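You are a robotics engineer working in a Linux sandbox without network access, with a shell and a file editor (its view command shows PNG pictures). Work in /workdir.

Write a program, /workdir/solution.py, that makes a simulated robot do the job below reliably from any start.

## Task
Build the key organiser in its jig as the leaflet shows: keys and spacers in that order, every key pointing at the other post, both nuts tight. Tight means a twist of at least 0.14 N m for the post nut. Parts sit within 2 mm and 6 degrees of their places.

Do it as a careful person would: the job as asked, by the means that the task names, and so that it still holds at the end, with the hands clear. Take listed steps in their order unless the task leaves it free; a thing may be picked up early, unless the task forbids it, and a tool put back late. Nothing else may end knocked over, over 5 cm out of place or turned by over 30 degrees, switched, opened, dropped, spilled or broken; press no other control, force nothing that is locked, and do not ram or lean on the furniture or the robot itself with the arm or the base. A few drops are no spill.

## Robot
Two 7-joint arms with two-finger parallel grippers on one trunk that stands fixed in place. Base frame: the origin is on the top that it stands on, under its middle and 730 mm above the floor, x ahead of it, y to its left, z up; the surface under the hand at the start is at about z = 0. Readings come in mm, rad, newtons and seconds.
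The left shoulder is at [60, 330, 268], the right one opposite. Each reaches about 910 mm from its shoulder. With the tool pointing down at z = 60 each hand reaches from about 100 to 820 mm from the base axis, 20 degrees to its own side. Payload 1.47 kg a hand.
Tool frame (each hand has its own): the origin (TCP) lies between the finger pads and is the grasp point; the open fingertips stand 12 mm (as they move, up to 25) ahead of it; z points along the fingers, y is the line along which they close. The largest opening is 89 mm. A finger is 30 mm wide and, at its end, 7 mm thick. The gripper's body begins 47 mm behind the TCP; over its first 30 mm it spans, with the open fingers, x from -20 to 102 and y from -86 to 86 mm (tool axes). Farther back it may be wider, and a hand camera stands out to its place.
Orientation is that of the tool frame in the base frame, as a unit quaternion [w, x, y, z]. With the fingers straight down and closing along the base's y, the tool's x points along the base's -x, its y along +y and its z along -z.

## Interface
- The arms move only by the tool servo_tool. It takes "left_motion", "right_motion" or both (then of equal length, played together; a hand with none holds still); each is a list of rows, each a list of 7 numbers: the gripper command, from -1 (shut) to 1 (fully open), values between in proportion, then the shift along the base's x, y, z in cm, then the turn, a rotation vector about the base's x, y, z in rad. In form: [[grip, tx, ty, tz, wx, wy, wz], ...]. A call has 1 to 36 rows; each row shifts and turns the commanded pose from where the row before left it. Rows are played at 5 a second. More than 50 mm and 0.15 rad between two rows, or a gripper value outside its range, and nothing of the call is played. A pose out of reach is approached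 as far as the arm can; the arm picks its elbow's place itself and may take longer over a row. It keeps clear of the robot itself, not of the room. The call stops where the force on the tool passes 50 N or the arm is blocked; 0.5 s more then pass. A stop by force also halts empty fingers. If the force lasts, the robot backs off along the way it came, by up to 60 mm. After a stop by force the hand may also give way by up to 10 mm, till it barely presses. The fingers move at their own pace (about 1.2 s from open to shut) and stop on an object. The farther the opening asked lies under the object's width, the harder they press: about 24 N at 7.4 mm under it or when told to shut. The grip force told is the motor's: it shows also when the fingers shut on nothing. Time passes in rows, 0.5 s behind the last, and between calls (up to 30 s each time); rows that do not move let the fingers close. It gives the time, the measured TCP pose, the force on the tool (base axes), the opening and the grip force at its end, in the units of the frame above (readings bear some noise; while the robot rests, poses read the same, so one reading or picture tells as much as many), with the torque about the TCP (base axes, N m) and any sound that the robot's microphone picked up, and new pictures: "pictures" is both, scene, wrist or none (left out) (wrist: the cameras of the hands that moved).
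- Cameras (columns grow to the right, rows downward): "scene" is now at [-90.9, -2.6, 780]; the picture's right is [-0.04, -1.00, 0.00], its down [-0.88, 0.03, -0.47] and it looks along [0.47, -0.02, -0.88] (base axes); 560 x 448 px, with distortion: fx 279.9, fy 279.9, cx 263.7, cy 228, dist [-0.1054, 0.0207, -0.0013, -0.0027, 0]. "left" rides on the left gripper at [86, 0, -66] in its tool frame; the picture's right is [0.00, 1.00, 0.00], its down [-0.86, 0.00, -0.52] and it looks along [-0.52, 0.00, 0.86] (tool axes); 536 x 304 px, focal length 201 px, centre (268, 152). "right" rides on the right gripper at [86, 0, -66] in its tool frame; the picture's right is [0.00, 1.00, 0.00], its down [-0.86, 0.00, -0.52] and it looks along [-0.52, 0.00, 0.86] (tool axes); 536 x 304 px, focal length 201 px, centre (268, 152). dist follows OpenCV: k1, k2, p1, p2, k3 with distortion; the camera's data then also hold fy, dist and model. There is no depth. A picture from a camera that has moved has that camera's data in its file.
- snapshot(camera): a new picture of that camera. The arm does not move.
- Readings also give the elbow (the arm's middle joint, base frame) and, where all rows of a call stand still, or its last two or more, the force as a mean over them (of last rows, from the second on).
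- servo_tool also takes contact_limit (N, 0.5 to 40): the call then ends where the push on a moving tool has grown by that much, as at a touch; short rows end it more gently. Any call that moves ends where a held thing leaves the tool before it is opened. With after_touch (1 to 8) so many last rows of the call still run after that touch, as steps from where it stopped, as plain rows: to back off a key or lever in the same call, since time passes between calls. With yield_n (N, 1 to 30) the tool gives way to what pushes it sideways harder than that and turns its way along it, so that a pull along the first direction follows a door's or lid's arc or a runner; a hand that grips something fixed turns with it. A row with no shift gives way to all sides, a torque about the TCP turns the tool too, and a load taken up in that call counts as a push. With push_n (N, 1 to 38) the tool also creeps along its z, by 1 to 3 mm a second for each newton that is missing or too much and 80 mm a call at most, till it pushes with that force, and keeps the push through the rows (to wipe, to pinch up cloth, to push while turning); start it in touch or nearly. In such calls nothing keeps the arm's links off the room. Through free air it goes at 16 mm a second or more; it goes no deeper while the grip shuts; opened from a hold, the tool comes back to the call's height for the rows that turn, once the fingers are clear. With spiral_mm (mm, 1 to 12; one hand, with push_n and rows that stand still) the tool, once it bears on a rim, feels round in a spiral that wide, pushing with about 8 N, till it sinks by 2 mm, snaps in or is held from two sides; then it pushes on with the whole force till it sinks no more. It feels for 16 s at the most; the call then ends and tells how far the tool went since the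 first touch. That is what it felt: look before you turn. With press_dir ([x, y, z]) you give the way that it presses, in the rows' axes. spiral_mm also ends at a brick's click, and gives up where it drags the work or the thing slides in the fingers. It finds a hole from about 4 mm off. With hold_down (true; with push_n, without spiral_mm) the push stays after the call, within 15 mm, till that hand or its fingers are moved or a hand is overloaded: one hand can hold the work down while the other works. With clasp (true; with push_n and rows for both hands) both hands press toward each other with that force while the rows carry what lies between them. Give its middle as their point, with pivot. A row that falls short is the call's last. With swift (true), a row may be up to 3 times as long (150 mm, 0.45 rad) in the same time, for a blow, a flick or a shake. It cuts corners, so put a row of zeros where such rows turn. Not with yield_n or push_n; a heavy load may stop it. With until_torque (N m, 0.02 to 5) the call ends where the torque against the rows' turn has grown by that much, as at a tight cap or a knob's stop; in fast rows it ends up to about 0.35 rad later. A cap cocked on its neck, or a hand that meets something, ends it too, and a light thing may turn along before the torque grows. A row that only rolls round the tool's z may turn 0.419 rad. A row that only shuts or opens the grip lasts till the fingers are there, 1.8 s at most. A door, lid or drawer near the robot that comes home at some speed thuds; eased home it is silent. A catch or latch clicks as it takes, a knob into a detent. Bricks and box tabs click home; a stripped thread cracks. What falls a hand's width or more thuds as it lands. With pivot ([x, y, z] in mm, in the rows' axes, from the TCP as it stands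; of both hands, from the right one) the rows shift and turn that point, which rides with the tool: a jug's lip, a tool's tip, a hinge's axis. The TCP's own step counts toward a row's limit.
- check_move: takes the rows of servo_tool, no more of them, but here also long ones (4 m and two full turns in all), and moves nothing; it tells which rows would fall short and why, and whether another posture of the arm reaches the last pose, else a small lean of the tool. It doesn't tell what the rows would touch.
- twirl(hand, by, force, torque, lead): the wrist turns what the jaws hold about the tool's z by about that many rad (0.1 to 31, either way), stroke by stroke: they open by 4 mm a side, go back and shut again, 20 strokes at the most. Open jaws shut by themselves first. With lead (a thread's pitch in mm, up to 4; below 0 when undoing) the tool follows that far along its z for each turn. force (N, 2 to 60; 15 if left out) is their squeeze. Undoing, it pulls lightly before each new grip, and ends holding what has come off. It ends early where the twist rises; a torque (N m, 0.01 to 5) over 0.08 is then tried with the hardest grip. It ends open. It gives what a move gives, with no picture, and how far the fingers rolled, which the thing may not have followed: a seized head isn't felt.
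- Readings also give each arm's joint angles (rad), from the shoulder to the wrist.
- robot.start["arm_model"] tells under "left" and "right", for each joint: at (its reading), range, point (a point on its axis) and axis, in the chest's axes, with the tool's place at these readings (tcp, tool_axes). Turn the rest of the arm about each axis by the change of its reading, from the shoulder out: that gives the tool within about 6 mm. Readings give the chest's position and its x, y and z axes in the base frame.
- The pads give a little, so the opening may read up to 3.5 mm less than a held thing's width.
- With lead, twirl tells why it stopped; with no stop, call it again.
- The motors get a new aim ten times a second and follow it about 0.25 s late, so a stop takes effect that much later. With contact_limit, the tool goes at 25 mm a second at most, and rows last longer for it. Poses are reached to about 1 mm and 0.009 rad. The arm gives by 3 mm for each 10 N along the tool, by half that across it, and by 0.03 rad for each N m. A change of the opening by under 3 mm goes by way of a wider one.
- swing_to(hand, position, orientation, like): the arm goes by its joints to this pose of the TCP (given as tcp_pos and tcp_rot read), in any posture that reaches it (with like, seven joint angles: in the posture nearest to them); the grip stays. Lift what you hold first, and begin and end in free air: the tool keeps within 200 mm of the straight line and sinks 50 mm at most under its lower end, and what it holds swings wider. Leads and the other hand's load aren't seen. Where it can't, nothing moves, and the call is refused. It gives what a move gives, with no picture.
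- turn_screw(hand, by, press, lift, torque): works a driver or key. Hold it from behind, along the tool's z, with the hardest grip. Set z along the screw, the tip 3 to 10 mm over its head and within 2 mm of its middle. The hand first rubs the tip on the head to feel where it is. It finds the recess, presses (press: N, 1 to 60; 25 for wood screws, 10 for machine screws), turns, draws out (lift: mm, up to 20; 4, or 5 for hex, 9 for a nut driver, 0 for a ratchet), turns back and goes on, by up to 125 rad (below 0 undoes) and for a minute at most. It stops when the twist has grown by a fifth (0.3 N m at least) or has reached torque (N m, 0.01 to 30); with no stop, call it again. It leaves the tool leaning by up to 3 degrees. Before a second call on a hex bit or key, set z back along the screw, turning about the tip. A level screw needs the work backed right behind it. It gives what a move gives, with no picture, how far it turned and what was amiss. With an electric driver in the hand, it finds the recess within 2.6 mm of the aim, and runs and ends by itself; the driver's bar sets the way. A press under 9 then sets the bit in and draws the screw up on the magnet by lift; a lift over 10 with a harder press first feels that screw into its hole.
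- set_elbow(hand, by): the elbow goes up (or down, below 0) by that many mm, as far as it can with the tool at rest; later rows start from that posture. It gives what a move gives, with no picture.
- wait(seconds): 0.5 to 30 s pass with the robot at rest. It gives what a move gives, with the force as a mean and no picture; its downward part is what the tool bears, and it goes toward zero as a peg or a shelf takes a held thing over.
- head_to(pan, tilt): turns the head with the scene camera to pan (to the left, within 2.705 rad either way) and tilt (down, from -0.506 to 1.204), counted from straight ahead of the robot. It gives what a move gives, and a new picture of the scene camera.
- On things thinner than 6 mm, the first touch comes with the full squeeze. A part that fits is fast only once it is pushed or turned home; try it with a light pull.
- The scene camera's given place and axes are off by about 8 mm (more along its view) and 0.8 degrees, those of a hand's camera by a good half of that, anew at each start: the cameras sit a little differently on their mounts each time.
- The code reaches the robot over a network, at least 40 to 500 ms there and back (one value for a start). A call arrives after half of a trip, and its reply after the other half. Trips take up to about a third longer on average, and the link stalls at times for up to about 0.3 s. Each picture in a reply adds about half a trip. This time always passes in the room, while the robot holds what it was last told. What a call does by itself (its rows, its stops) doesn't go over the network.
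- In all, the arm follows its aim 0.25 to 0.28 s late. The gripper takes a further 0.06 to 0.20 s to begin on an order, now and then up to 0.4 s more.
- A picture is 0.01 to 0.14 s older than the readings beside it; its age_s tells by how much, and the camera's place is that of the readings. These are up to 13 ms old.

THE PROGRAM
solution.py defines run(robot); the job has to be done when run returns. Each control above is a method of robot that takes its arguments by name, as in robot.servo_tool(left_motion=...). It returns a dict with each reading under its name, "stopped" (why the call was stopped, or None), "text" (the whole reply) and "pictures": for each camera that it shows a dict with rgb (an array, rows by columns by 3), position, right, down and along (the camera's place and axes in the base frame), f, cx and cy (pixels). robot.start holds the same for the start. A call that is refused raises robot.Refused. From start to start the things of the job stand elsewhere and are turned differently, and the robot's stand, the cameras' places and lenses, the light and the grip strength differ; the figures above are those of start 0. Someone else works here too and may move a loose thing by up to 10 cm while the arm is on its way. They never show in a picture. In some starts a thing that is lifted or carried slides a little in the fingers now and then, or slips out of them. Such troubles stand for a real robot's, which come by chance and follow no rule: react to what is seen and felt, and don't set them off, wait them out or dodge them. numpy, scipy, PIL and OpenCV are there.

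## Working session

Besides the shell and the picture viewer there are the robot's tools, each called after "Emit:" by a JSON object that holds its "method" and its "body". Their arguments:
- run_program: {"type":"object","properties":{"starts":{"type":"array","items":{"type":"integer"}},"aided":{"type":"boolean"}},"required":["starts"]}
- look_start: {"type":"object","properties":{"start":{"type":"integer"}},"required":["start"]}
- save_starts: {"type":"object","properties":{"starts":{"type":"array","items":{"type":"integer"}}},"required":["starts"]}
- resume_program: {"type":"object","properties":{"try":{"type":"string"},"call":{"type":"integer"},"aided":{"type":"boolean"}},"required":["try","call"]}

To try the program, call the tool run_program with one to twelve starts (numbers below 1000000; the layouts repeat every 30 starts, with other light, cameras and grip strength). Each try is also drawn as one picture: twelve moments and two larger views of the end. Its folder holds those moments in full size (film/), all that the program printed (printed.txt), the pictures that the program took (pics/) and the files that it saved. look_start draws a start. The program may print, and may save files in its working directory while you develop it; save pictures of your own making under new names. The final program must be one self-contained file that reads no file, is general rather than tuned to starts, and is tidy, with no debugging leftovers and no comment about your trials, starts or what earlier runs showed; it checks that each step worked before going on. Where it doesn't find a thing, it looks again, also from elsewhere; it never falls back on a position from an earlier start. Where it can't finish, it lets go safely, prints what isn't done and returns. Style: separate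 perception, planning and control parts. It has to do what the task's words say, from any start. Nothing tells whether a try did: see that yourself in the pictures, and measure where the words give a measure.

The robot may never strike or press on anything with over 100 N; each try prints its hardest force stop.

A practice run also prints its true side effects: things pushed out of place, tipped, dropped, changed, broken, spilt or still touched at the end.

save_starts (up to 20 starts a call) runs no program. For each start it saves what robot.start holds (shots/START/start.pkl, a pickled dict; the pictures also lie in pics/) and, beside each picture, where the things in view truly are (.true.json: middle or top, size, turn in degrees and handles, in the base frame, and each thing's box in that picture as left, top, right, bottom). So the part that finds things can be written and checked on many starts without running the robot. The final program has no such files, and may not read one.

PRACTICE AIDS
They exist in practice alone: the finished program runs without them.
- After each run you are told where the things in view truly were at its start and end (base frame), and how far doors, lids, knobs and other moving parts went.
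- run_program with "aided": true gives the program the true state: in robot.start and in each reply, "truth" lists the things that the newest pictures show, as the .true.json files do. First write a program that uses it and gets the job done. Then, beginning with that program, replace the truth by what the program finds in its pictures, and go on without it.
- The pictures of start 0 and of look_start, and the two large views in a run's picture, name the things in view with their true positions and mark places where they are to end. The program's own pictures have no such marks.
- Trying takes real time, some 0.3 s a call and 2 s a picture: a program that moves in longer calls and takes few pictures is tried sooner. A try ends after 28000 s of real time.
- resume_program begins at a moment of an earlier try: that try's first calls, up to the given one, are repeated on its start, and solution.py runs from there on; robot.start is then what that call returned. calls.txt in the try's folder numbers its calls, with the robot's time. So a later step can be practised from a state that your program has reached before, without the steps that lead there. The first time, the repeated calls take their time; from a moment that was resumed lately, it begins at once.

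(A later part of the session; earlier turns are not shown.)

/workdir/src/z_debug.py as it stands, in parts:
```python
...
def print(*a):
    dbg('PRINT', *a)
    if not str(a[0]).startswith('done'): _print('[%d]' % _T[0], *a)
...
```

Emit:
{"method": "run_program", "body": {"starts": [105,93,109,119,98,99,108,110,91,94,100,106], "aided": true}}

```text
start 105: the program ran to its end; ended at 396 s after 220 calls; force stops 0; side effects: none; picture: runs/017_start105/film.png
truly, at the start (base frame, mm): house key middle [360.0, 278.0, 25.0], turned -90.0 degrees; key spacer middle [360.0, -194.0, 25.0], turned -90.0 degrees; house key middle [240.0, 178.0, 25.0], turned -90.0 degrees; key spacer middle [360.0, -249.0, 25.0], turned -90.0 degrees; house key middle [360.0, 178.0, 25.0], turned -90.0 degrees; key spacer middle [360.0, -304.0, 25.0], turned -90.0 degrees; house key middle [240.0, 278.0, 25.0], turned -90.0 degrees; key spacer middle [300.0, -221.0, 25.0], turned -90.0 degrees; house key middle [300.0, 228.0, 25.0], turned -90.0 degrees; key spacer middle [300.0, -276.0, 25.0], turned -90.0 degrees; organiser cover middle [205.0, -4.0, 25.0], turned -90.0 degrees; post nut middle [277.0, -146.0, 20.0], turned 96.0 degrees; post nut middle [152.0, -244.0, 20.0], turned 62.0 degrees; key organiser leaflet middle [584.0, 12.0, 133.0], turned -92.0 degrees; organiser back middle [295.0, -21.0, 52.0], turned -90.0 degrees; key organiser work board middle [300.0, -4.0, 19.0], turned -90.0 degrees
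truly, at the end (base frame, mm): house key middle [360.0, 278.0, 25.0], turned -90.0 degrees; key spacer middle [360.0, -194.0, 25.0], turned -90.0 degrees; house key middle [240.0, 178.0, 25.0], turned -90.0 degrees; key spacer middle [360.0, -249.0, 25.0], turned -90.0 degrees; house key middle [360.0, 178.0, 25.0], turned -90.0 degrees; key spacer middle [360.0, -304.0, 25.0], turned -90.0 degrees; house key middle [240.0, 278.0, 25.0], turned -90.0 degrees; key spacer middle [300.0, -221.0, 25.0], turned -90.0 degrees; house key middle [300.0, 228.0, 25.0], turned -90.0 degrees; key spacer middle [300.0, -276.0, 25.0], turned -90.0 degrees; organiser cover middle [205.0, -4.0, 25.0], turned -90.0 degrees; post nut middle [295.0, -35.0, 71.0], turned -64.0 degrees; post nut middle [295.0, 29.0, 71.0], turned -30.0 degrees; label feeder middle [196.0, 811.0, 38.0], turned -90.0 degrees
[290] nut on the far post (layer 7): it slipped out of the right hand

start 93: the program ran to its end; ended at 400 s after 243 calls; force stops 0; side effects: none; picture: runs/017_start93/film.png
truly, at the start (base frame, mm): house key middle [360.0, 228.0, 25.0], turned -90.0 degrees; key spacer middle [360.0, -244.0, 25.0], turned -90.0 degrees; house key middle [240.0, 128.0, 25.0], turned -90.0 degrees; key spacer middle [360.0, -299.0, 25.0], turned -90.0 degrees; house key middle [360.0, 128.0, 25.0], turned -90.0 degrees; key spacer middle [360.0, -354.0, 25.0], turned -90.0 degrees; house key middle [240.0, 228.0, 25.0], turned -90.0 degrees; key spacer middle [300.0, -271.0, 25.0], turned -90.0 degrees; house key middle [300.0, 178.0, 25.0], turned -90.0 degrees; key spacer middle [300.0, -326.0, 25.0], turned -90.0 degrees; organiser cover middle [205.0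, -54.0, 25.0], turned -90.0 degrees; post nut middle [167.0, -258.0, 20.0], turned 41.0 degrees; post nut middle [186.0, -296.0, 20.0], turned -82.0 degrees; key organiser leaflet middle [573.0, -28.0, 133.0], turned -93.0 degrees; organiser back middle [295.0, -71.0, 52.0], turned -90.0 degrees; key organiser work board middle [300.0, -54.0, 19.0], turned -90.0 degrees
truly, at the end (base frame, mm): house key middle [360.0, 228.0, 25.0], turned -90.0 degrees; key spacer middle [360.0, -244.0, 25.0], turned -90.0 degrees; house key middle [240.0, 128.0, 25.0], turned -90.0 degrees; key spacer middle [360.0, -299.0, 25.0], turned -90.0 degrees; house key middle [360.0, 128.0, 25.0], turned -90.0 degrees; key spacer middle [360.0, -354.0, 25.0], turned -90.0 degrees; house key middle [240.0, 228.0, 25.0], turned -90.0 degrees; key spacer middle [300.0, -271.0, 25.0], turned -90.0 degrees; house key middle [300.0, 178.0, 25.0], turned -90.0 degrees; key spacer middle [300.0, -326.0, 25.0], turned -90.0 degrees; organiser cover middle [205.0, -54.0, 25.0], turned -90.0 degrees; post nut middle [295.0, -86.0, 71.0], turned 7.0 degrees; post nut middle [295.0, -22.0, 71.0], turned 125.0 degrees; label feeder middle [196.0, 761.0, 38.0], turned -90.0 degrees; organiser back middle [295.0, -71.0, 52.0], turned -90.0 degrees

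start 109: the program ran to its end; ended at 316 s after 190 calls; force stops 0; side effects: none; picture: runs/017_start109/film.png
truly, at the start (base frame, mm): house key middle [410.0, 228.0, 25.0], turned -90.0 degrees; key spacer middle [410.0, -244.0, 25.0], turned -90.0 degrees; house key middle [290.0, 128.0, 25.0], turned -90.0 degrees; key spacer middle [410.0, -299.0, 25.0], turned -90.0 degrees; house key middle [410.0, 128.0, 25.0], turned -90.0 degrees; key spacer middle [410.0, -354.0, 25.0], turned -90.0 degrees; house key middle [290.0, 228.0, 25.0], turned -90.0 degrees; key spacer middle [350.0, -271.0, 25.0], turned -90.0 degrees; house key middle [350.0, 178.0, 25.0], turned -90.0 degrees; key spacer middle [350.0, -326.0, 25.0], turned -90.0 degrees; organiser cover middle [255.0, -54.0, 25.0], turned -90.0 degrees; post nut middle [251.0, -219.0, 20.0], turned 139.0 degrees; post nut middle [177.0, -292.0, 5.0], turned 8.0 degrees; organiser back middle [345.0, -71.0, 52.0], turned -90.0 degrees; key organiser work board middle [350.0, -54.0, 19.0], turned -90.0 degrees; key organiser leaflet middle [630.0, -37.0, 133.0], turned -92.0 degrees
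truly, at the end (base frame, mm): house key middle [410.0, 228.0, 25.0], turned -90.0 degrees; key spacer middle [410.0, -244.0, 25.0], turned -90.0 degrees; house key middle [290.0, 128.0, 25.0], turned -90.0 degrees; key spacer middle [410.0, -299.0, 25.0], turned -90.0 degrees; house key middle [410.0, 128.0, 25.0], turned -90.0 degrees; key spacer middle [410.0, -354.0, 25.0], turned -90.0 degrees; house key middle [290.0, 228.0, 25.0], turned -90.0 degrees; key spacer middle [350.0, -271.0, 25.0], turned -90.0 degrees; house key middle [350.0, 178.0, 25.0], turned -90.0 degrees; key spacer middle [350.0, -326.0, 25.0], turned -90.0 degrees; organiser cover middle [255.0, -54.0, 25.0], turned -90.0 degrees; post nut middle [345.0, -86.0, 71.0], turned -18.0 degrees; post nut middle [345.0, -22.0, 71.0], turned -6.0 degrees; label feeder middle [246.0, 761.0, 38.0], turned -90.0 degrees; key fob box middle [30.0, 724.0, 11.0], turned 1.0 degrees; organiser back middle [345.0, -71.0, 52.0], turned -91.0 degrees

start 119: the program ran to its end; ended at 318 s after 223 calls; force stops 0; side effects: none; picture: runs/017_start119/film.png
truly, at the start (base frame, mm): house key middle [360.0, 228.0, 25.0], turned -90.0 degrees; key spacer middle [360.0, -244.0, 25.0], turned -90.0 degrees; house key middle [240.0, 128.0, 25.0], turned -90.0 degrees; key spacer middle [360.0, -299.0, 25.0], turned -90.0 degrees; house key middle [360.0, 128.0, 25.0], turned -90.0 degrees; key spacer middle [360.0, -354.0, 25.0], turned -90.0 degrees; house key middle [240.0, 228.0, 25.0], turned -90.0 degrees; key spacer middle [300.0, -271.0, 25.0], turned -90.0 degrees; house key middle [300.0, 178.0, 25.0], turned -90.0 degrees; key spacer middle [300.0, -326.0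, 25.0], turned -90.0 degrees; organiser cover middle [205.0, -54.0, 25.0], turned -90.0 degrees; post nut middle [281.0, -207.0, 20.0], turned -108.0 degrees; post nut middle [179.0, -344.0, 20.0], turned 99.0 degrees; key organiser leaflet middle [582.0, -21.0, 133.0], turned -91.0 degrees; organiser back middle [295.0, -71.0, 52.0], turned -90.0 degrees; key organiser work board middle [300.0, -54.0, 19.0], turned -90.0 degrees
truly, at the end (base frame, mm): house key middle [360.0, 228.0, 25.0], turned -90.0 degrees; key spacer middle [360.0, -244.0, 25.0], turned -90.0 degrees; house key middle [240.0, 128.0, 25.0], turned -90.0 degrees; key spacer middle [360.0, -299.0, 25.0], turned -90.0 degrees; house key middle [360.0, 128.0, 25.0], turned -90.0 degrees; key spacer middle [360.0, -354.0, 25.0], turned -90.0 degrees; house key middle [240.0, 228.0, 25.0], turned -90.0 degrees; key spacer middle [300.0, -271.0, 25.0], turned -90.0 degrees; house key middle [300.0, 178.0, 25.0], turned -90.0 degrees; key spacer middle [300.0, -326.0, 25.0], turned -90.0 degrees; organiser cover middle [205.0, -54.0, 25.0], turned -90.0 degrees; post nut middle [295.0, -22.0, 71.0], turned 96.0 degrees; post nut middle [295.0, -86.0, 71.0], turned 95.0 degrees; label feeder middle [196.0, 761.0, 38.0], turned -90.0 degrees; organiser back middle [295.0, -71.0, 52.0], turned -90.0 degrees

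start 98: the program ran to its end; ended at 332 s after 155 calls; force stops 0; side effects: none; picture: runs/017_start98/film.png
truly, at the start (base frame, mm): house key middle [410.0, 178.0, 25.0], turned -90.0 degrees; key spacer middle [410.0, -294.0, 25.0], turned -90.0 degrees; house key middle [290.0, 78.0, 25.0], turned -90.0 degrees; key spacer middle [410.0, -349.0, 25.0], turned -90.0 degrees; house key middle [410.0, 78.0, 25.0], turned -90.0 degrees; key spacer middle [410.0, -404.0, 25.0], turned -90.0 degrees; house key middle [290.0, 178.0, 25.0], turned -90.0 degrees; key spacer middle [350.0, -321.0, 25.0], turned -90.0 degrees; house key middle [350.0, 128.0, 25.0], turned -90.0 degrees; key spacer middle [350.0, -376.0, 25.0], turned -90.0 degrees; organiser cover middle [255.0, -104.0, 25.0], turned -90.0 degrees; post nut middle [299.0, -321.0, 20.0], turned -56.0 degrees; key organiser leaflet middle [625.0, -104.0, 133.0], turned -90.0 degrees; organiser back middle [345.0, -121.0, 52.0], turned -90.0 degrees; key organiser work board middle [350.0, -104.0, 19.0], turned -90.0 degrees
truly, at the end (base frame, mm): house key middle [410.0, 178.0, 25.0], turned -90.0 degrees; key spacer middle [410.0, -294.0, 25.0], turned -90.0 degrees; house key middle [290.0, 78.0, 25.0], turned -90.0 degrees; key spacer middle [410.0, -349.0, 25.0], turned -90.0 degrees; house key middle [410.0, 78.0, 25.0], turned -90.0 degrees; key spacer middle [410.0, -404.0, 25.0], turned -90.0 degrees; house key middle [290.0, 178.0, 25.0], turned -90.0 degrees; key spacer middle [350.0, -321.0, 25.0], turned -90.0 degrees; house key middle [350.0, 128.0, 25.0], turned -90.0 degrees; key spacer middle [350.0, -376.0, 25.0], turned -90.0 degrees; organiser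 cover middle [255.0, -104.0, 25.0], turned -90.0 degrees; post nut middle [345.0, -71.0, 71.0], turned 150.0 degrees; post nut middle [345.0, -135.0, 71.0], turned -128.0 degrees; label feeder middle [246.0, 711.0, 38.0], turned -90.0 degrees; organiser back middle [345.0, -121.0, 52.0], turned -91.0 degrees; key fob box middle [30.0, 674.0, 11.0], turned 1.0 degrees

start 99: the program ran to its end; ended at 319 s after 148 calls; force stops 0; side effects: none; picture: runs/017_start99/film.png
truly, at the start (base frame, mm): house key middle [360.0, 328.0, 25.0], turned -90.0 degrees; key spacer middle [360.0, -144.0, 25.0], turned -90.0 degrees; house key middle [240.0, 228.0, 25.0], turned -90.0 degrees; key spacer middle [360.0, -199.0, 25.0], turned -90.0 degrees; house key middle [360.0, 228.0, 25.0], turned -90.0 degrees; key spacer middle [360.0, -254.0, 25.0], turned -90.0 degrees; house key middle [240.0, 328.0, 25.0], turned -90.0 degrees; key spacer middle [300.0, -171.0, 25.0], turned -90.0 degrees; house key middle [300.0, 278.0, 25.0], turned -90.0 degrees; key spacer middle [300.0, -226.0, 25.0], turned -90.0 degrees; organiser cover middle [205.0, 46.0, 25.0], turned -90.0 degrees; post nut middle [213.0, -44.0, 20.0], turned 178.0 degrees; post nut middle [263.0, -218.0, 20.0], turned -109.0 degrees; key organiser leaflet middle [589.0, 69.0, 133.0], turned -90.0 degrees; organiser back middle [295.0, 29.0, 52.0], turned -90.0 degrees; key organiser work board middle [300.0, 46.0, 19.0], turned -90.0 degrees
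truly, at the end (base frame, mm): house key middle [360.0, 328.0, 25.0], turned -90.0 degrees; key spacer middle [360.0, -144.0, 25.0], turned -90.0 degrees; house key middle [240.0, 228.0, 25.0], turned -90.0 degrees; key spacer middle [360.0, -199.0, 25.0], turned -90.0 degrees; house key middle [360.0, 228.0, 25.0], turned -90.0 degrees; key spacer middle [360.0, -254.0, 25.0], turned -90.0 degrees; house key middle [240.0, 328.0, 25.0], turned -90.0 degrees; key spacer middle [300.0, -171.0, 25.0], turned -90.0 degrees; house key middle [300.0, 278.0, 25.0], turned -90.0 degrees; key spacer middle [298.0, -223.0, 27.0], turned -89.0 degrees; organiser cover middle [205.0, 46.0, 25.0], turned -90.0 degrees; post nut middle [295.0, 14.0, 71.0], turned 23.0 degrees; post nut middle [295.0, 78.0, 71.0], turned 95.0 degrees

start 108: the program ran to its end; ended at 268 s after 138 calls; force stops 0; side effects: none; picture: runs/017_start108/film.png
truly, at the start (base frame, mm): house key middle [360.0, 228.0, 25.0], turned -90.0 degrees; key spacer middle [360.0, -244.0, 25.0], turned -90.0 degrees; house key middle [240.0, 128.0, 25.0], turned -90.0 degrees; key spacer middle [360.0, -299.0, 25.0], turned -90.0 degrees; house key middle [360.0, 128.0, 25.0], turned -90.0 degrees; key spacer middle [360.0, -354.0, 25.0], turned -90.0 degrees; house key middle [240.0, 228.0, 25.0], turned -90.0 degrees; key spacer middle [300.0, -271.0, 25.0], turned -90.0 degrees; house key middle [300.0, 178.0, 25.0], turned -90.0 degrees; key spacer middle [300.0, -326.0, 25.0], turned -90.0 degrees; organiser cover middle [205.0, -54.0, 25.0], turned -90.0 degrees; post nut middle [283.0, -169.0, 20.0], turned -8.0 degrees; post nut middle [257.0, -305.0, 20.0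], turned 137.0 degrees; key organiser leaflet middle [576.0, 17.0, 133.0], turned -91.0 degrees; organiser back middle [295.0, -71.0, 52.0], turned -90.0 degrees; key organiser work board middle [300.0, -54.0, 19.0], turned -90.0 degrees
truly, at the end (base frame, mm): house key middle [360.0, 228.0, 25.0], turned -90.0 degrees; key spacer middle [360.0, -244.0, 25.0], turned -90.0 degrees; house key middle [240.0, 128.0, 25.0], turned -90.0 degrees; key spacer middle [360.0, -299.0, 25.0], turned -90.0 degrees; house key middle [360.0, 128.0, 25.0], turned -90.0 degrees; key spacer middle [360.0, -354.0, 25.0], turned -90.0 degrees; house key middle [240.0, 228.0, 25.0], turned -90.0 degrees; key spacer middle [300.0, -271.0, 25.0], turned -90.0 degrees; house key middle [300.0, 178.0, 25.0], turned -90.0 degrees; key spacer middle [300.0, -326.0, 25.0], turned -90.0 degrees; organiser cover middle [205.0, -54.0, 25.0], turned -90.0 degrees; post nut middle [295.0, -85.0, 71.0], turned -166.0 degrees; post nut middle [295.0, -21.0, 71.0], turned -18.0 degrees; label feeder middle [196.0, 761.0, 38.0], turned -90.0 degrees; organiser back middle [295.0, -71.0, 52.0], turned -91.0 degrees

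start 110: the program ran to its end; ended at 271 s after 143 calls; force stops 0; side effects: none; picture: runs/017_start110/film.png
truly, at the start (base frame, mm): house key middle [410.0, 228.0, 25.0], turned -90.0 degrees; key spacer middle [410.0, -244.0, 25.0], turned -90.0 degrees; house key middle [290.0, 128.0, 25.0], turned -90.0 degrees; key spacer middle [410.0, -299.0, 25.0], turned -90.0 degrees; house key middle [410.0, 128.0, 25.0], turned -90.0 degrees; key spacer middle [410.0, -354.0, 25.0], turned -90.0 degrees; house key middle [290.0, 228.0, 25.0], turned -90.0 degrees; key spacer middle [350.0, -271.0, 25.0], turned -90.0 degrees; house key middle [350.0, 178.0, 25.0], turned -90.0 degrees; key spacer middle [350.0, -326.0, 25.0], turned -90.0 degrees; organiser cover middle [255.0, -54.0, 25.0], turned -90.0 degrees; post nut middle [332.0, -221.0, 20.0], turned -106.0 degrees; post nut middle [262.0, -312.0, 20.0], turned -79.0 degrees; key organiser leaflet middle [625.0, -100.0, 133.0], turned -90.0 degrees; organiser back middle [345.0, -71.0, 52.0], turned -90.0 degrees; key organiser work board middle [350.0, -54.0, 19.0], turned -90.0 degrees
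truly, at the end (base frame, mm): house key middle [410.0, 228.0, 25.0], turned -90.0 degrees; key spacer middle [410.0, -244.0, 25.0], turned -90.0 degrees; house key middle [290.0, 128.0, 25.0], turned -90.0 degrees; key spacer middle [410.0, -299.0, 25.0], turned -90.0 degrees; house key middle [410.0, 128.0, 25.0], turned -90.0 degrees; key spacer middle [410.0, -354.0, 25.0], turned -90.0 degrees; house key middle [290.0, 228.0, 25.0], turned -90.0 degrees; key spacer middle [350.0, -271.0, 25.0], turned -90.0 degrees; house key middle [350.0, 178.0, 25.0], turned -90.0 degrees; key spacer middle [350.0, -326.0, 25.0], turned -90.0 degrees; organiser cover middle [255.0, -54.0, 25.0], turned -90.0 degrees; post nut middle [345.0, -85.0, 71.0], turned 99.0 degrees; post nut middle [345.0, -21.0, 71.0], turned 114.0 degrees; label feeder middle [246.0, 761.0, 38.0], turned -90.0 degrees; organiser back middle [345.0, -71.0, 52.0], turned -90.0 degrees
[115] nut on the post by the ring (layer 7): the fingers did not get all the way down

start 91: the program ran to its end; ended at 328 s after 169 calls; force stops 0; side effects: none; picture: runs/017_start91/film.png
truly, at the start (base frame, mm): house key middle [360.0, 278.0, 25.0], turned -90.0 degrees; key spacer middle [360.0, -194.0, 25.0], turned -90.0 degrees; house key middle [240.0, 178.0, 25.0], turned -90.0 degrees; key spacer middle [360.0, -249.0, 25.0], turned -90.0 degrees; house key middle [360.0, 178.0, 25.0], turned -90.0 degrees; key spacer middle [360.0, -304.0, 25.0], turned -90.0 degrees; house key middle [240.0, 278.0, 25.0], turned -90.0 degrees; key spacer middle [300.0, -221.0, 25.0], turned -90.0 degrees; house key middle [300.0, 228.0, 25.0], turned -90.0 degrees; key spacer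 middle [300.0, -276.0, 25.0], turned -90.0 degrees; organiser cover middle [205.0, -4.0, 25.0], turned -90.0 degrees; post nut middle [134.0, -178.0, 5.0], turned -109.0 degrees; post nut middle [262.0, -238.0, 20.0], turned 75.0 degrees; key organiser leaflet middle [567.0, 87.0, 133.0], turned -89.0 degrees; organiser back middle [295.0, -21.0, 52.0], turned -90.0 degrees; key organiser work board middle [300.0, -4.0, 19.0], turned -90.0 degrees
truly, at the end (base frame, mm): house key middle [360.0, 278.0, 25.0], turned -90.0 degrees; key spacer middle [360.0, -194.0, 25.0], turned -90.0 degrees; house key middle [240.0, 178.0, 25.0], turned -90.0 degrees; key spacer middle [360.0, -249.0, 25.0], turned -90.0 degrees; house key middle [360.0, 178.0, 25.0], turned -90.0 degrees; key spacer middle [360.0, -304.0, 25.0], turned -90.0 degrees; house key middle [240.0, 278.0, 25.0], turned -90.0 degrees; key spacer middle [300.0, -221.0, 25.0], turned -90.0 degrees; house key middle [300.0, 228.0, 25.0], turned -90.0 degrees; key spacer middle [300.0, -276.0, 25.0], turned -90.0 degrees; organiser cover middle [205.0, -4.0, 25.0], turned -90.0 degrees; post nut middle [295.0, 28.0, 71.0], turned -103.0 degrees; post nut middle [295.0, -36.0, 71.0], turned -79.0 degrees; label feeder middle [196.0, 811.0, 38.0], turned -90.0 degrees

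start 94: the program ran to its end; ended at 307 s after 136 calls; force stops 0; side effects: none; picture: runs/017_start94/film.png
truly, at the start (base frame, mm): house key middle [410.0, 328.0, 25.0], turned -90.0 degrees; key spacer middle [410.0, -144.0, 25.0], turned -90.0 degrees; house key middle [290.0, 228.0, 25.0], turned -90.0 degrees; key spacer middle [410.0, -199.0, 25.0], turned -90.0 degrees; house key middle [410.0, 228.0, 25.0], turned -90.0 degrees; key spacer middle [410.0, -254.0, 25.0], turned -90.0 degrees; house key middle [290.0, 328.0, 25.0], turned -90.0 degrees; key spacer middle [350.0, -171.0, 25.0], turned -90.0 degrees; house key middle [350.0, 278.0, 25.0], turned -90.0 degrees; key spacer middle [350.0, -226.0, 25.0], turned -90.0 degrees; organiser cover middle [255.0, 46.0, 25.0], turned -90.0 degrees; post nut middle [261.0, -98.0, 20.0], turned -76.0 degrees; post nut middle [182.0, -195.0, 5.0], turned 153.0 degrees; organiser back middle [345.0, 29.0, 52.0], turned -90.0 degrees; key organiser leaflet middle [630.0, 64.0, 133.0], turned -92.0 degrees; key organiser work board middle [350.0, 46.0, 19.0], turned -90.0 degrees
truly, at the end (base frame, mm): house key middle [410.0, 328.0, 25.0], turned -90.0 degrees; key spacer middle [410.0, -144.0, 25.0], turned -90.0 degrees; house key middle [290.0, 228.0, 25.0], turned -90.0 degrees; key spacer middle [410.0, -199.0, 25.0], turned -90.0 degrees; house key middle [410.0, 228.0, 25.0], turned -90.0 degrees; key spacer middle [410.0, -254.0, 25.0], turned -90.0 degrees; house key middle [290.0, 328.0, 25.0], turned -90.0 degrees; key spacer middle [350.0, -171.0, 25.0], turned -90.0 degrees; house key middle [350.0, 278.0, 25.0], turned -90.0 degrees; key spacer middle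 [350.0, -226.0, 25.0], turned -90.0 degrees; organiser cover middle [255.0, 46.0, 25.0], turned -90.0 degrees; post nut middle [345.0, 14.0, 71.0], turned 128.0 degrees; post nut middle [345.0, 78.0, 71.0], turned 78.0 degrees

start 100: the program ran to its end; ended at 341 s after 187 calls; force stops 0; side effects: none; picture: runs/017_start100/film.png
truly, at the start (base frame, mm): house key middle [360.0, 278.0, 25.0], turned -90.0 degrees; key spacer middle [360.0, -194.0, 25.0], turned -90.0 degrees; house key middle [240.0, 178.0, 25.0], turned -90.0 degrees; key spacer middle [360.0, -249.0, 25.0], turned -90.0 degrees; house key middle [360.0, 178.0, 25.0], turned -90.0 degrees; key spacer middle [360.0, -304.0, 25.0], turned -90.0 degrees; house key middle [240.0, 278.0, 25.0], turned -90.0 degrees; key spacer middle [300.0, -221.0, 25.0], turned -90.0 degrees; house key middle [300.0, 228.0, 25.0], turned -90.0 degrees; key spacer middle [300.0, -276.0, 25.0], turned -90.0 degrees; organiser cover middle [205.0, -4.0, 25.0], turned -90.0 degrees; post nut middle [133.0, -221.0, 5.0], turned 123.0 degrees; post nut middle [263.0, -275.0, 20.0], turned 168.0 degrees; key organiser leaflet middle [583.0, -86.0, 133.0], turned -91.0 degrees; organiser back middle [295.0, -21.0, 52.0], turned -90.0 degrees; key organiser work board middle [300.0, -4.0, 19.0], turned -90.0 degrees
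truly, at the end (base frame, mm): house key middle [360.0, 278.0, 25.0], turned -90.0 degrees; key spacer middle [360.0, -194.0, 25.0], turned -90.0 degrees; house key middle [240.0, 178.0, 25.0], turned -90.0 degrees; key spacer middle [360.0, -249.0, 25.0], turned -90.0 degrees; house key middle [360.0, 178.0, 25.0], turned -90.0 degrees; key spacer middle [360.0, -304.0, 25.0], turned -90.0 degrees; house key middle [240.0, 278.0, 25.0], turned -90.0 degrees; key spacer middle [300.0, -221.0, 25.0], turned -90.0 degrees; house key middle [300.0, 228.0, 25.0], turned -90.0 degrees; key spacer middle [297.0, -275.0, 27.0], turned -90.0 degrees; organiser cover middle [205.0, -4.0, 25.0], turned -90.0 degrees; post nut middle [295.0, 29.0, 71.0], turned 94.0 degrees; post nut middle [295.0, -35.0, 71.0], turned 9.0 degrees; label feeder middle [196.0, 811.0, 38.0], turned -90.0 degrees

start 106: the program ran to its end; ended at 310 s after 247 calls; force stops 0; side effects: none; picture: runs/017_start106/film.png
truly, at the start (base frame, mm): house key middle [360.0, 278.0, 25.0], turned -90.0 degrees; key spacer middle [360.0, -194.0, 25.0], turned -90.0 degrees; house key middle [240.0, 178.0, 25.0], turned -90.0 degrees; key spacer middle [360.0, -249.0, 25.0], turned -90.0 degrees; house key middle [360.0, 178.0, 25.0], turned -90.0 degrees; key spacer middle [360.0, -304.0, 25.0], turned -90.0 degrees; house key middle [240.0, 278.0, 25.0], turned -90.0 degrees; key spacer middle [300.0, -221.0, 25.0], turned -90.0 degrees; house key middle [300.0, 228.0, 25.0], turned -90.0 degrees; key spacer middle [300.0, -276.0, 25.0], turned -90.0 degrees; organiser cover middle [205.0, -4.0, 25.0], turned -90.0 degrees; post nut middle [249.0, -174.0, 20.0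], turned 45.0 degrees; post nut middle [204.0, -293.0, 20.0], turned -61.0 degrees; key organiser leaflet middle [574.0, 34.0, 133.0], turned -90.0 degrees; organiser back middle [295.0, -21.0, 52.0], turned -90.0 degrees; key organiser work board middle [300.0, -4.0, 19.0], turned -90.0 degrees
truly, at the end (base frame, mm): house key middle [360.0, 278.0, 25.0], turned -90.0 degrees; key spacer middle [360.0, -194.0, 25.0], turned -90.0 degrees; house key middle [240.0, 178.0, 25.0], turned -90.0 degrees; key spacer middle [360.0, -249.0, 25.0], turned -90.0 degrees; house key middle [360.0, 178.0, 25.0], turned -90.0 degrees; key spacer middle [360.0, -304.0, 25.0], turned -90.0 degrees; house key middle [240.0, 278.0, 25.0], turned -90.0 degrees; key spacer middle [300.0, -221.0, 25.0], turned -90.0 degrees; house key middle [300.0, 228.0, 25.0], turned -90.0 degrees; key spacer middle [300.0, -276.0, 25.0], turned -90.0 degrees; organiser cover middle [205.0, -4.0, 25.0], turned -90.0 degrees; post nut middle [295.0, 28.0, 71.0], turned -103.0 degrees; post nut middle [295.0, -36.0, 71.0], turned -118.0 degrees; label feeder middle [196.0, 811.0, 38.0], turned -90.0 degrees
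```

```bash
cd /workdir; for s in 105 110 99 100; do echo == $s; cut -c1-220 runs/017_start$s/log.txt | grep -v "find_parts\|apply\|find_jig\|SHORT\|touch_down\|_twirl\|measure_on"; done
```

```text
== 105
[ 119.6] PRINT done: find the work
[ 132.8] measure_nut #19+4 [ 276.73 -146.06   20.  ] [0. 0. 1.] score 0.55 False -0.26 None [('post nut', [277.0, -146.0, 20.0], 96.0, 0)] (0s)
[ 145.7] open 0 19.8 [ 277.  -146.2   41.9] [-0.4  0.6  0. ] (2s)
[ 145.7] shut_on True 19.8 [ 277.  -146.2   41.9] -90 0 [-0.4  0.6  0. ] 27.7 (2s)
[ 150.3] measure_held #23 nut expected [ 0.17 -0.   21.9 ] 89.6 seen [ 0.13 -0.06 21.9 ] 89.6 score 0.15 w 19.0 tool [295.7 -35.2 112.3] [('post nut', [1.2, 0.3, 21.3], 94.0, 0)] (0s)
[ 170.7] find_post True [ 0.47 -0.44 -1.4 ] [ 0.6  0.1 -0.1] (9s)
[ 202.0] open 31.5 31.5 [294.6 -35.7  93.4] [ 0.7 -0.6  0. ] (2s)
[ 203.5] PRINT done: put the nut on the post by the ring (layer 7)
[ 226.2] measure_nut #26+3 [ 222.27 -304.54   20.  ] [0. 0. 1.] score 0.56 False -0.39 None [('post nut', [222.0, -304.0, 20.0], 65.0, 0)] (0s)
[ 272.8]   TEXT right hand out of reach, approached as far as the arm can: row 1 (row 1: joint 2, 4 at its end (1 is at the shoulder); short by 4.0 mm and 0.0 rad)
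[ 283.2] open 0 19.0 [ 228.2 -297.2   41.8] [0.2 0.5 0.1] (2s)
[ 283.2] shut_on True 19.0 [ 228.2 -297.2   41.8] -120 -1 [0.2 0.5 0.1] 28.0 (2s)
[ 290.3]   STOP right stopped in row 15 (right hand): the held thing left the tool; the commanded pose is now the measured one [ 184.7 -133.1  112.5] [1.4 0.2 0.3]
[ 290.3] PRINT nut on the far post (layer 7): it slipped out of the right hand
[ 297.9] recover False (6s)
[ 308.4] measure_nut #31+3 [ 188.77 -188.84   20.  ] [0. 0. 1.] score 0.52 False -0.32 None [('post nut', [189.0, -188.0, 20.0], 132.0, 0)] (0s)
[ 328.5] open 0 19.4 [ 188.7 -188.7   42.3] [-0.5  0.2  0.4] (2s)
[ 328.5] shut_on True 19.4 [ 188.7 -188.7   42.3] -90 0 [-0.5  0.2  0.4] 27.9 (2s)
[ 333.7] measure_held #34 nut expected [-0.2  0.  22.3] 89.68 seen [-0.12  0.11 22.3 ] 89.68 score 0.39 w 19.2 tool [294.7  27.2 112. ] [('post nut', [-0.2, 0.3, 22.0], 127.0, 0)] (0s)
[ 350.8] find_post True [-0.56  0.43 -1.3 ] [ 0.3 -1.  -1.4] (8s)
[ 381.8] open 31.5 31.3 [295.3  28.3  94.4] [0. 0. 0.] (2s)
[ 383.4] PRINT done: put the nut on the far post (layer 7)
[ 395.4] END real 430.72
== 110
[ 102.5] PRINT done: find the work
[ 110.2] measure_nut #19+3 [ 262.73 -312.11   20.  ] [0. 0. 1.] score 0.55 False -0.44 None [('post nut', [262.0, -312.0, 20.0], -79.0, 0)] (0s)
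[ 115.4] PRINT nut on the post by the ring (layer 7): the fingers did not get all the way down
[ 125.6] measure_nut #22+4 [ 332.82 -220.91   20.  ] [0. 0. 1.] score 0.56 False -0.29 None [('post nut', [332.0, -221.0, 20.0], -106.0, 0)] (0s)
[ 135.0] open 0 20.0 [ 332.8 -220.5   41.8] [-0.3  0.2 -0.2] (1s)
[ 135.0] shut_on True 20.0 [ 332.8 -220.5   41.8] -90 0 [-0.3  0.2 -0.2] 27.7 (1s)
[ 138.8] measure_held #26 nut expected [-0.54 -0.   21.8 ] 90.0 seen [-0.15 -0.02 21.8 ] 90.0 score 0.24 w 20.0 tool [346.1 -84.8 112. ] [('post nut', [-0.2, -0.2, 22.0], -106.0, 0)] (0s)
[ 151.6] find_post True [-0.3   0.09 -1.4 ] [ 0.1  0.  -0.7] (6s)
[ 182.2] open 31.5 31.1 [344.8 -85.4  93.7] [-0.3 -0.4 -0.8] (1s)
[ 183.4] PRINT done: put the nut on the post by the ring (layer 7)
[ 194.8] measure_nut #28+3 [ 262.69 -312.26   20.  ] [0. 0. 1.] score 0.54 False -0.41 None [('post nut', [262.0, -312.0, 20.0], -79.0, 0)] (0s)
[ 208.1] open 0 19.4 [ 262.5 -311.5   42.2] [0.2 0.5 0.4] (1s)
[ 208.1] shut_on True 19.4 [ 262.5 -311.5   42.2] -90 0 [0.2 0.5 0.4] 27.7 (1s)
[ 212.4] measure_held #31 nut expected [-0.79  0.   22.2 ] 90.0 seen [-1.02 -0.   22.2 ] 90.0 score 0.37 w 19.2 tool [345.  -20.3 112.3] [('post nut', [-0.6, -0.1, 22.3], -91.0, 1)] (0s)
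[ 227.4] find_post True [-0.18  0.47 -1.7 ] [-1.3 -0.7  0.3] (8s)
[ 258.3] open 31.5 31.3 [345.5 -21.6  93.5] [0.2 1.  0.1] (1s)
[ 259.5] PRINT done: put the nut on the far post (layer 7)
[ 271.1] END real 303.23
== 99
[ 129.5] PRINT done: find the work
[ 144.2] measure_nut #21+3 [213.2  -43.96  20.  ] [0. 0. 1.] score 0.62 False -0.31 None [('post nut', [213.0, -44.0, 20.0], 178.0, 0)] (0s)
[ 159.6] open 0 20.0 [213.2 -44.3  41.7] [-0.4 -0.5  0.2] (2s)
[ 159.6] shut_on True 20.0 [213.2 -44.3  41.7] -90 0 [-0.4 -0.5  0.2] 21.7 (2s)
[ 164.0] measure_held #24 nut expected [ 0.4 -0.  21.7] 89.92 seen [ 0.55 -0.05 21.7 ] 89.92 score 0.25 w 20.0 tool [293.9  13.5 109.3] [('post nut', [0.6, 0.2, 21.3], 178.0, 0)] (0s)
[ 185.1] find_post True [-0.62 -0.35 -1.6 ] [0.3 0.6 0.5] (10s)
[ 215.7] open 31.5 31.0 [294.4  14.4  93.4] [0.5 0.5 0.7] (1s)
[ 217.2] PRINT done: put the nut on the post by the ring (layer 7)
[ 230.7] measure_nut #26+3 [ 263.38 -217.92   20.  ] [0. 0. 1.] score 0.59 False -0.45 None [('post nut', [263.0, -218.0, 20.0], -109.0, 0)] (0s)
[ 248.8] open 0 19.8 [ 263.8 -217.3   42.9] [0.  0.9 0.4] (2s)
[ 248.8] shut_on True 19.8 [ 263.8 -217.3   42.9] -90 0 [0.  0.9 0.4] 21.2 (2s)
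[ 254.0] measure_held #29 nut expected [-0.46 -0.   22.9 ] 89.68 seen [-0.45  0.02 22.9 ] 89.68 score 0.38 w 19.8 tool [297.8  76.3 112.8] [('post nut', [-0.3, 0.3, 22.8], -109.0, 1)] (0s)
[ 276.4] find_post True [-0.51 -0.   -1.5 ] [-0.7  0.8  0.6] (15s)
[ 306.9] open 31.5 31.0 [295.   78.4  94.9] [-0.3  0.1  0.6] (1s)
[ 308.4] PRINT done: put the nut on the far post (layer 7)
[ 319.3] END real 329.83
== 100
[ 115.0] PRINT done: find the work
[ 124.2] measure_nut #19+3 [ 262.7 -274.9   20. ] [0. 0. 1.] score 0.53 False -0.53 None [('post nut', [263.0, -275.0, 20.0], 168.0, 0)] (0s)
[ 133.8] open 0 19.5 [ 263.4 -274.5   42.2] [ 0.6 -0.2  0.5] (2s)
[ 133.8] shut_on True 19.5 [ 263.4 -274.5   42.2] -90 0 [ 0.6 -0.2  0.5] 28.3 (2s)
[ 138.3] measure_held #22 nut expected [-0.4 -0.  22.2] 89.92 seen [-0.24 -0.07 22.2 ] 89.92 score 0.22 w 19.5 tool [294.8 -36.4 112.8] [('post nut', [-0.6, 0.2, 21.8], 167.0, 0)] (0s)
[ 158.1] find_post True [ 0.05 -0.11 -1.5 ] [-0.4 -0.1 -0.5] (11s)
[ 189.1] open 31.5 31.1 [294.3 -35.1  94.3] [-0.5 -0.1 -0.1] (1s)
[ 190.5] PRINT done: put the nut on the post by the ring (layer 7)
[ 206.3] measure_nut #24+3 [ 133.03 -221.39    5.  ] [0. 0. 1.] score 0.31 False -0.38 None [('post nut', [133.0, -221.0, 5.0], 123.0, 0)] (0s)
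[ 240.4] open 0 19.8 [ 129.7 -222.8   29.9] [ 0.6  0.3 -0.3] (1s)
[ 240.4] shut_on True 19.8 [ 129.7 -222.8   29.9] -150 -20 [ 0.6  0.3 -0.3] 28.0 (1s)
[ 251.6] open 33.8 34.0 [ 193.9 -125.9   44.5] [ 0.5 -0.3  1. ] (1s)
[ 252.7] set_down -20 [11.87  0.   22.18] [ 195.  -127.4  113.6] -22 (10s)
[ 264.5] measure_nut #27+4 [ 189.92 -124.54   20.  ] [0. 0. 1.] score 0.53 False -0.35 None [('post nut', [190.0, -125.0, 20.0], -110.0, 0)] (0s)
[ 277.0] open 0 20.2 [ 189.9 -124.4   41.8] [0.3 0.3 1. ] (2s)
[ 277.0] shut_on True 20.2 [ 189.9 -124.4   41.8] -90 0 [0.3 0.3 1. ] 27.9 (2s)
[ 281.4] measure_held #31 nut expected [-0.24 -0.   21.8 ] 89.84 seen [-0.09 -0.33 21.8 ] 89.84 score 0.44 w 20.2 tool [296.3  29.1 111.6] [('post nut', [-0.1, -0.4, 21.6], -110.0, 0)] (0s)
[ 298.4] find_post True [ 0.43  0.25 -1.8 ] [ 0.3  0.7 -0.4] (9s)
[ 328.9] open 31.5 31.0 [294.8  28.2  91.9] [0.9 0.5 0.4] (1s)
[ 330.3] PRINT done: put the nut on the far post (layer 7)
[ 340.6] END real 392.0
```

```bash
cd /workdir; grep -n " 11[0-6]\.[0-9]" runs/017_start110/calls.txt | cut -c1-260 | head -20; head -3 runs/017_start110/calls.txt | cut -c1-200; grep -n " 12[4-9]\.[0-9]\| 13[0-4]\.[0-9]" runs/017_start100/calls.txt | cut -c1-200
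```

```text
53:53 110.2 s servo_tool
54:54 110.3 s check_move
55:55 110.8 s check_move
56:56 113.0 s servo_tool
57:57 113.8 s servo_tool
58:58 115.4 s servo_tool
59:59 116.4 s servo_tool
60:60 116.5 s check_move
1 4.8 s servo_tool
2 7.9 s servo_tool
3 8.0 s check_move
53:53 124.2 s servo_tool
54:54 124.5 s check_move
55:55 125.3 s check_move
56:56 127.7 s servo_tool
57:57 128.6 s servo_tool
58:58 130.3 s servo_tool
59:59 131.3 s servo_tool
60:60 132.2 s servo_tool
61:61 133.8 s servo_tool
62:62 134.7 s servo_tool
```

```bash
cd /workdir; cat > solution.py <<'E'
def run(robot):
    print(robot.start['text'][:1200])
E
```

```text
(no output)
```

Emit:
{"method": "resume_program", "body": {"try": "017_start110", "call": 58, "aided": true}}

```text
start 110: the program ran to its end; ended at 115 s after 0 calls; force stops 0; side effects: none; picture: runs/018_start110/film.png
truly, at the start (base frame, mm): house key middle [410.0, 228.0, 25.0], turned -90.0 degrees; key spacer middle [410.0, -244.0, 25.0], turned -90.0 degrees; house key middle [290.0, 128.0, 25.0], turned -90.0 degrees; key spacer middle [410.0, -299.0, 25.0], turned -90.0 degrees; house key middle [410.0, 128.0, 25.0], turned -90.0 degrees; key spacer middle [410.0, -354.0, 25.0], turned -90.0 degrees; house key middle [290.0, 228.0, 25.0], turned -90.0 degrees; key spacer middle [350.0, -271.0, 25.0], turned -90.0 degrees; house key middle [350.0, 178.0, 25.0], turned -90.0 degrees; key spacer middle [350.0, -326.0, 25.0], turned -90.0 degrees; organiser cover middle [255.0, -54.0, 25.0], turned -90.0 degrees; post nut middle [332.0, -221.0, 20.0], turned -106.0 degrees; post nut middle [262.0, -312.0, 20.0], turned -79.0 degrees; key organiser leaflet middle [625.0, -100.0, 133.0],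 turned -90.0 degrees; organiser back middle [345.0, -71.0, 52.0], turned -90.0 degrees; key organiser work board middle [350.0, -54.0, 19.0], turned -90.0 degrees
truly, at the end (base frame, mm): house key middle [410.0, 228.0, 25.0], turned -90.0 degrees; key spacer middle [410.0, -244.0, 25.0], turned -90.0 degrees; house key middle [290.0, 128.0, 25.0], turned -90.0 degrees; key spacer middle [410.0, -299.0, 25.0], turned -90.0 degrees; house key middle [410.0, 128.0, 25.0], turned -90.0 degrees; key spacer middle [410.0, -354.0, 25.0], turned -90.0 degrees; house key middle [290.0, 228.0, 25.0], turned -90.0 degrees; key spacer middle [350.0, -271.0, 25.0], turned -90.0 degrees; house key middle [350.0, 178.0, 25.0], turned -90.0 degrees; key spacer middle [350.0, -326.0, 25.0], turned -90.0 degrees; organiser cover middle [255.0, -54.0, 25.0], turned -90.0 degrees; post nut middle [332.0, -221.0, 20.0], turned -106.0 degrees; post nut middle [262.0, -312.0, 20.0], turned -79.0 degrees; organiser back middle [345.0, -71.0, 52.0], turned -90.0 degrees; key organiser work board middle [350.0, -54.0, 19.0], turned -90.0 degrees; label feeder middle [246.0, 761.0, 38.0], turned -90.0 degrees
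time: 115.4
left_tcp_pos: [269.3, 449.5, 250.2]
left_tcp_rot: [0.001, -0.705, 0.71, -0.001]
left_force: [-0.1, -0.1, 0.3]
left_ft_torque: [-0.02, -0.01, -0.01]
left_grip_width: 89.0
left_finger_force: 0.1
left_joint angles: [-0.468, -0.857, -0.04, 2.658, -0.03, 1.337, -2.065]
left_elbow: [-107.8, 249.2, 498.5]
right_tcp_pos: [262.4, -311.9, 49.8]
right_tcp_rot: [0.001, 0.708, 0.706, 0.002]
right_force: [0.4, 0.5, -0.6]
right_ft_torque: [0.03, 0.01, 0.0]
right_grip_width: 31.6
right_finger_force: 0.1
right_joint angles: [-0.159, -0.656, 0.422, 3.161, 0.436, 0.637, -1.744]
right_elbow: [-77.3, -285.8, 530.2]
right joints allow a turn about the tool's z of: [0.0, -1.396]
chest position: [-0.1, -0.0, 268.1]
chest axes: [[1.0, 0.0, 0.0], [0.0, 1.0, 0.0], [0.0, 0.0, 1.0]]
head pan, tilt: [-0.126, 1.052]
```

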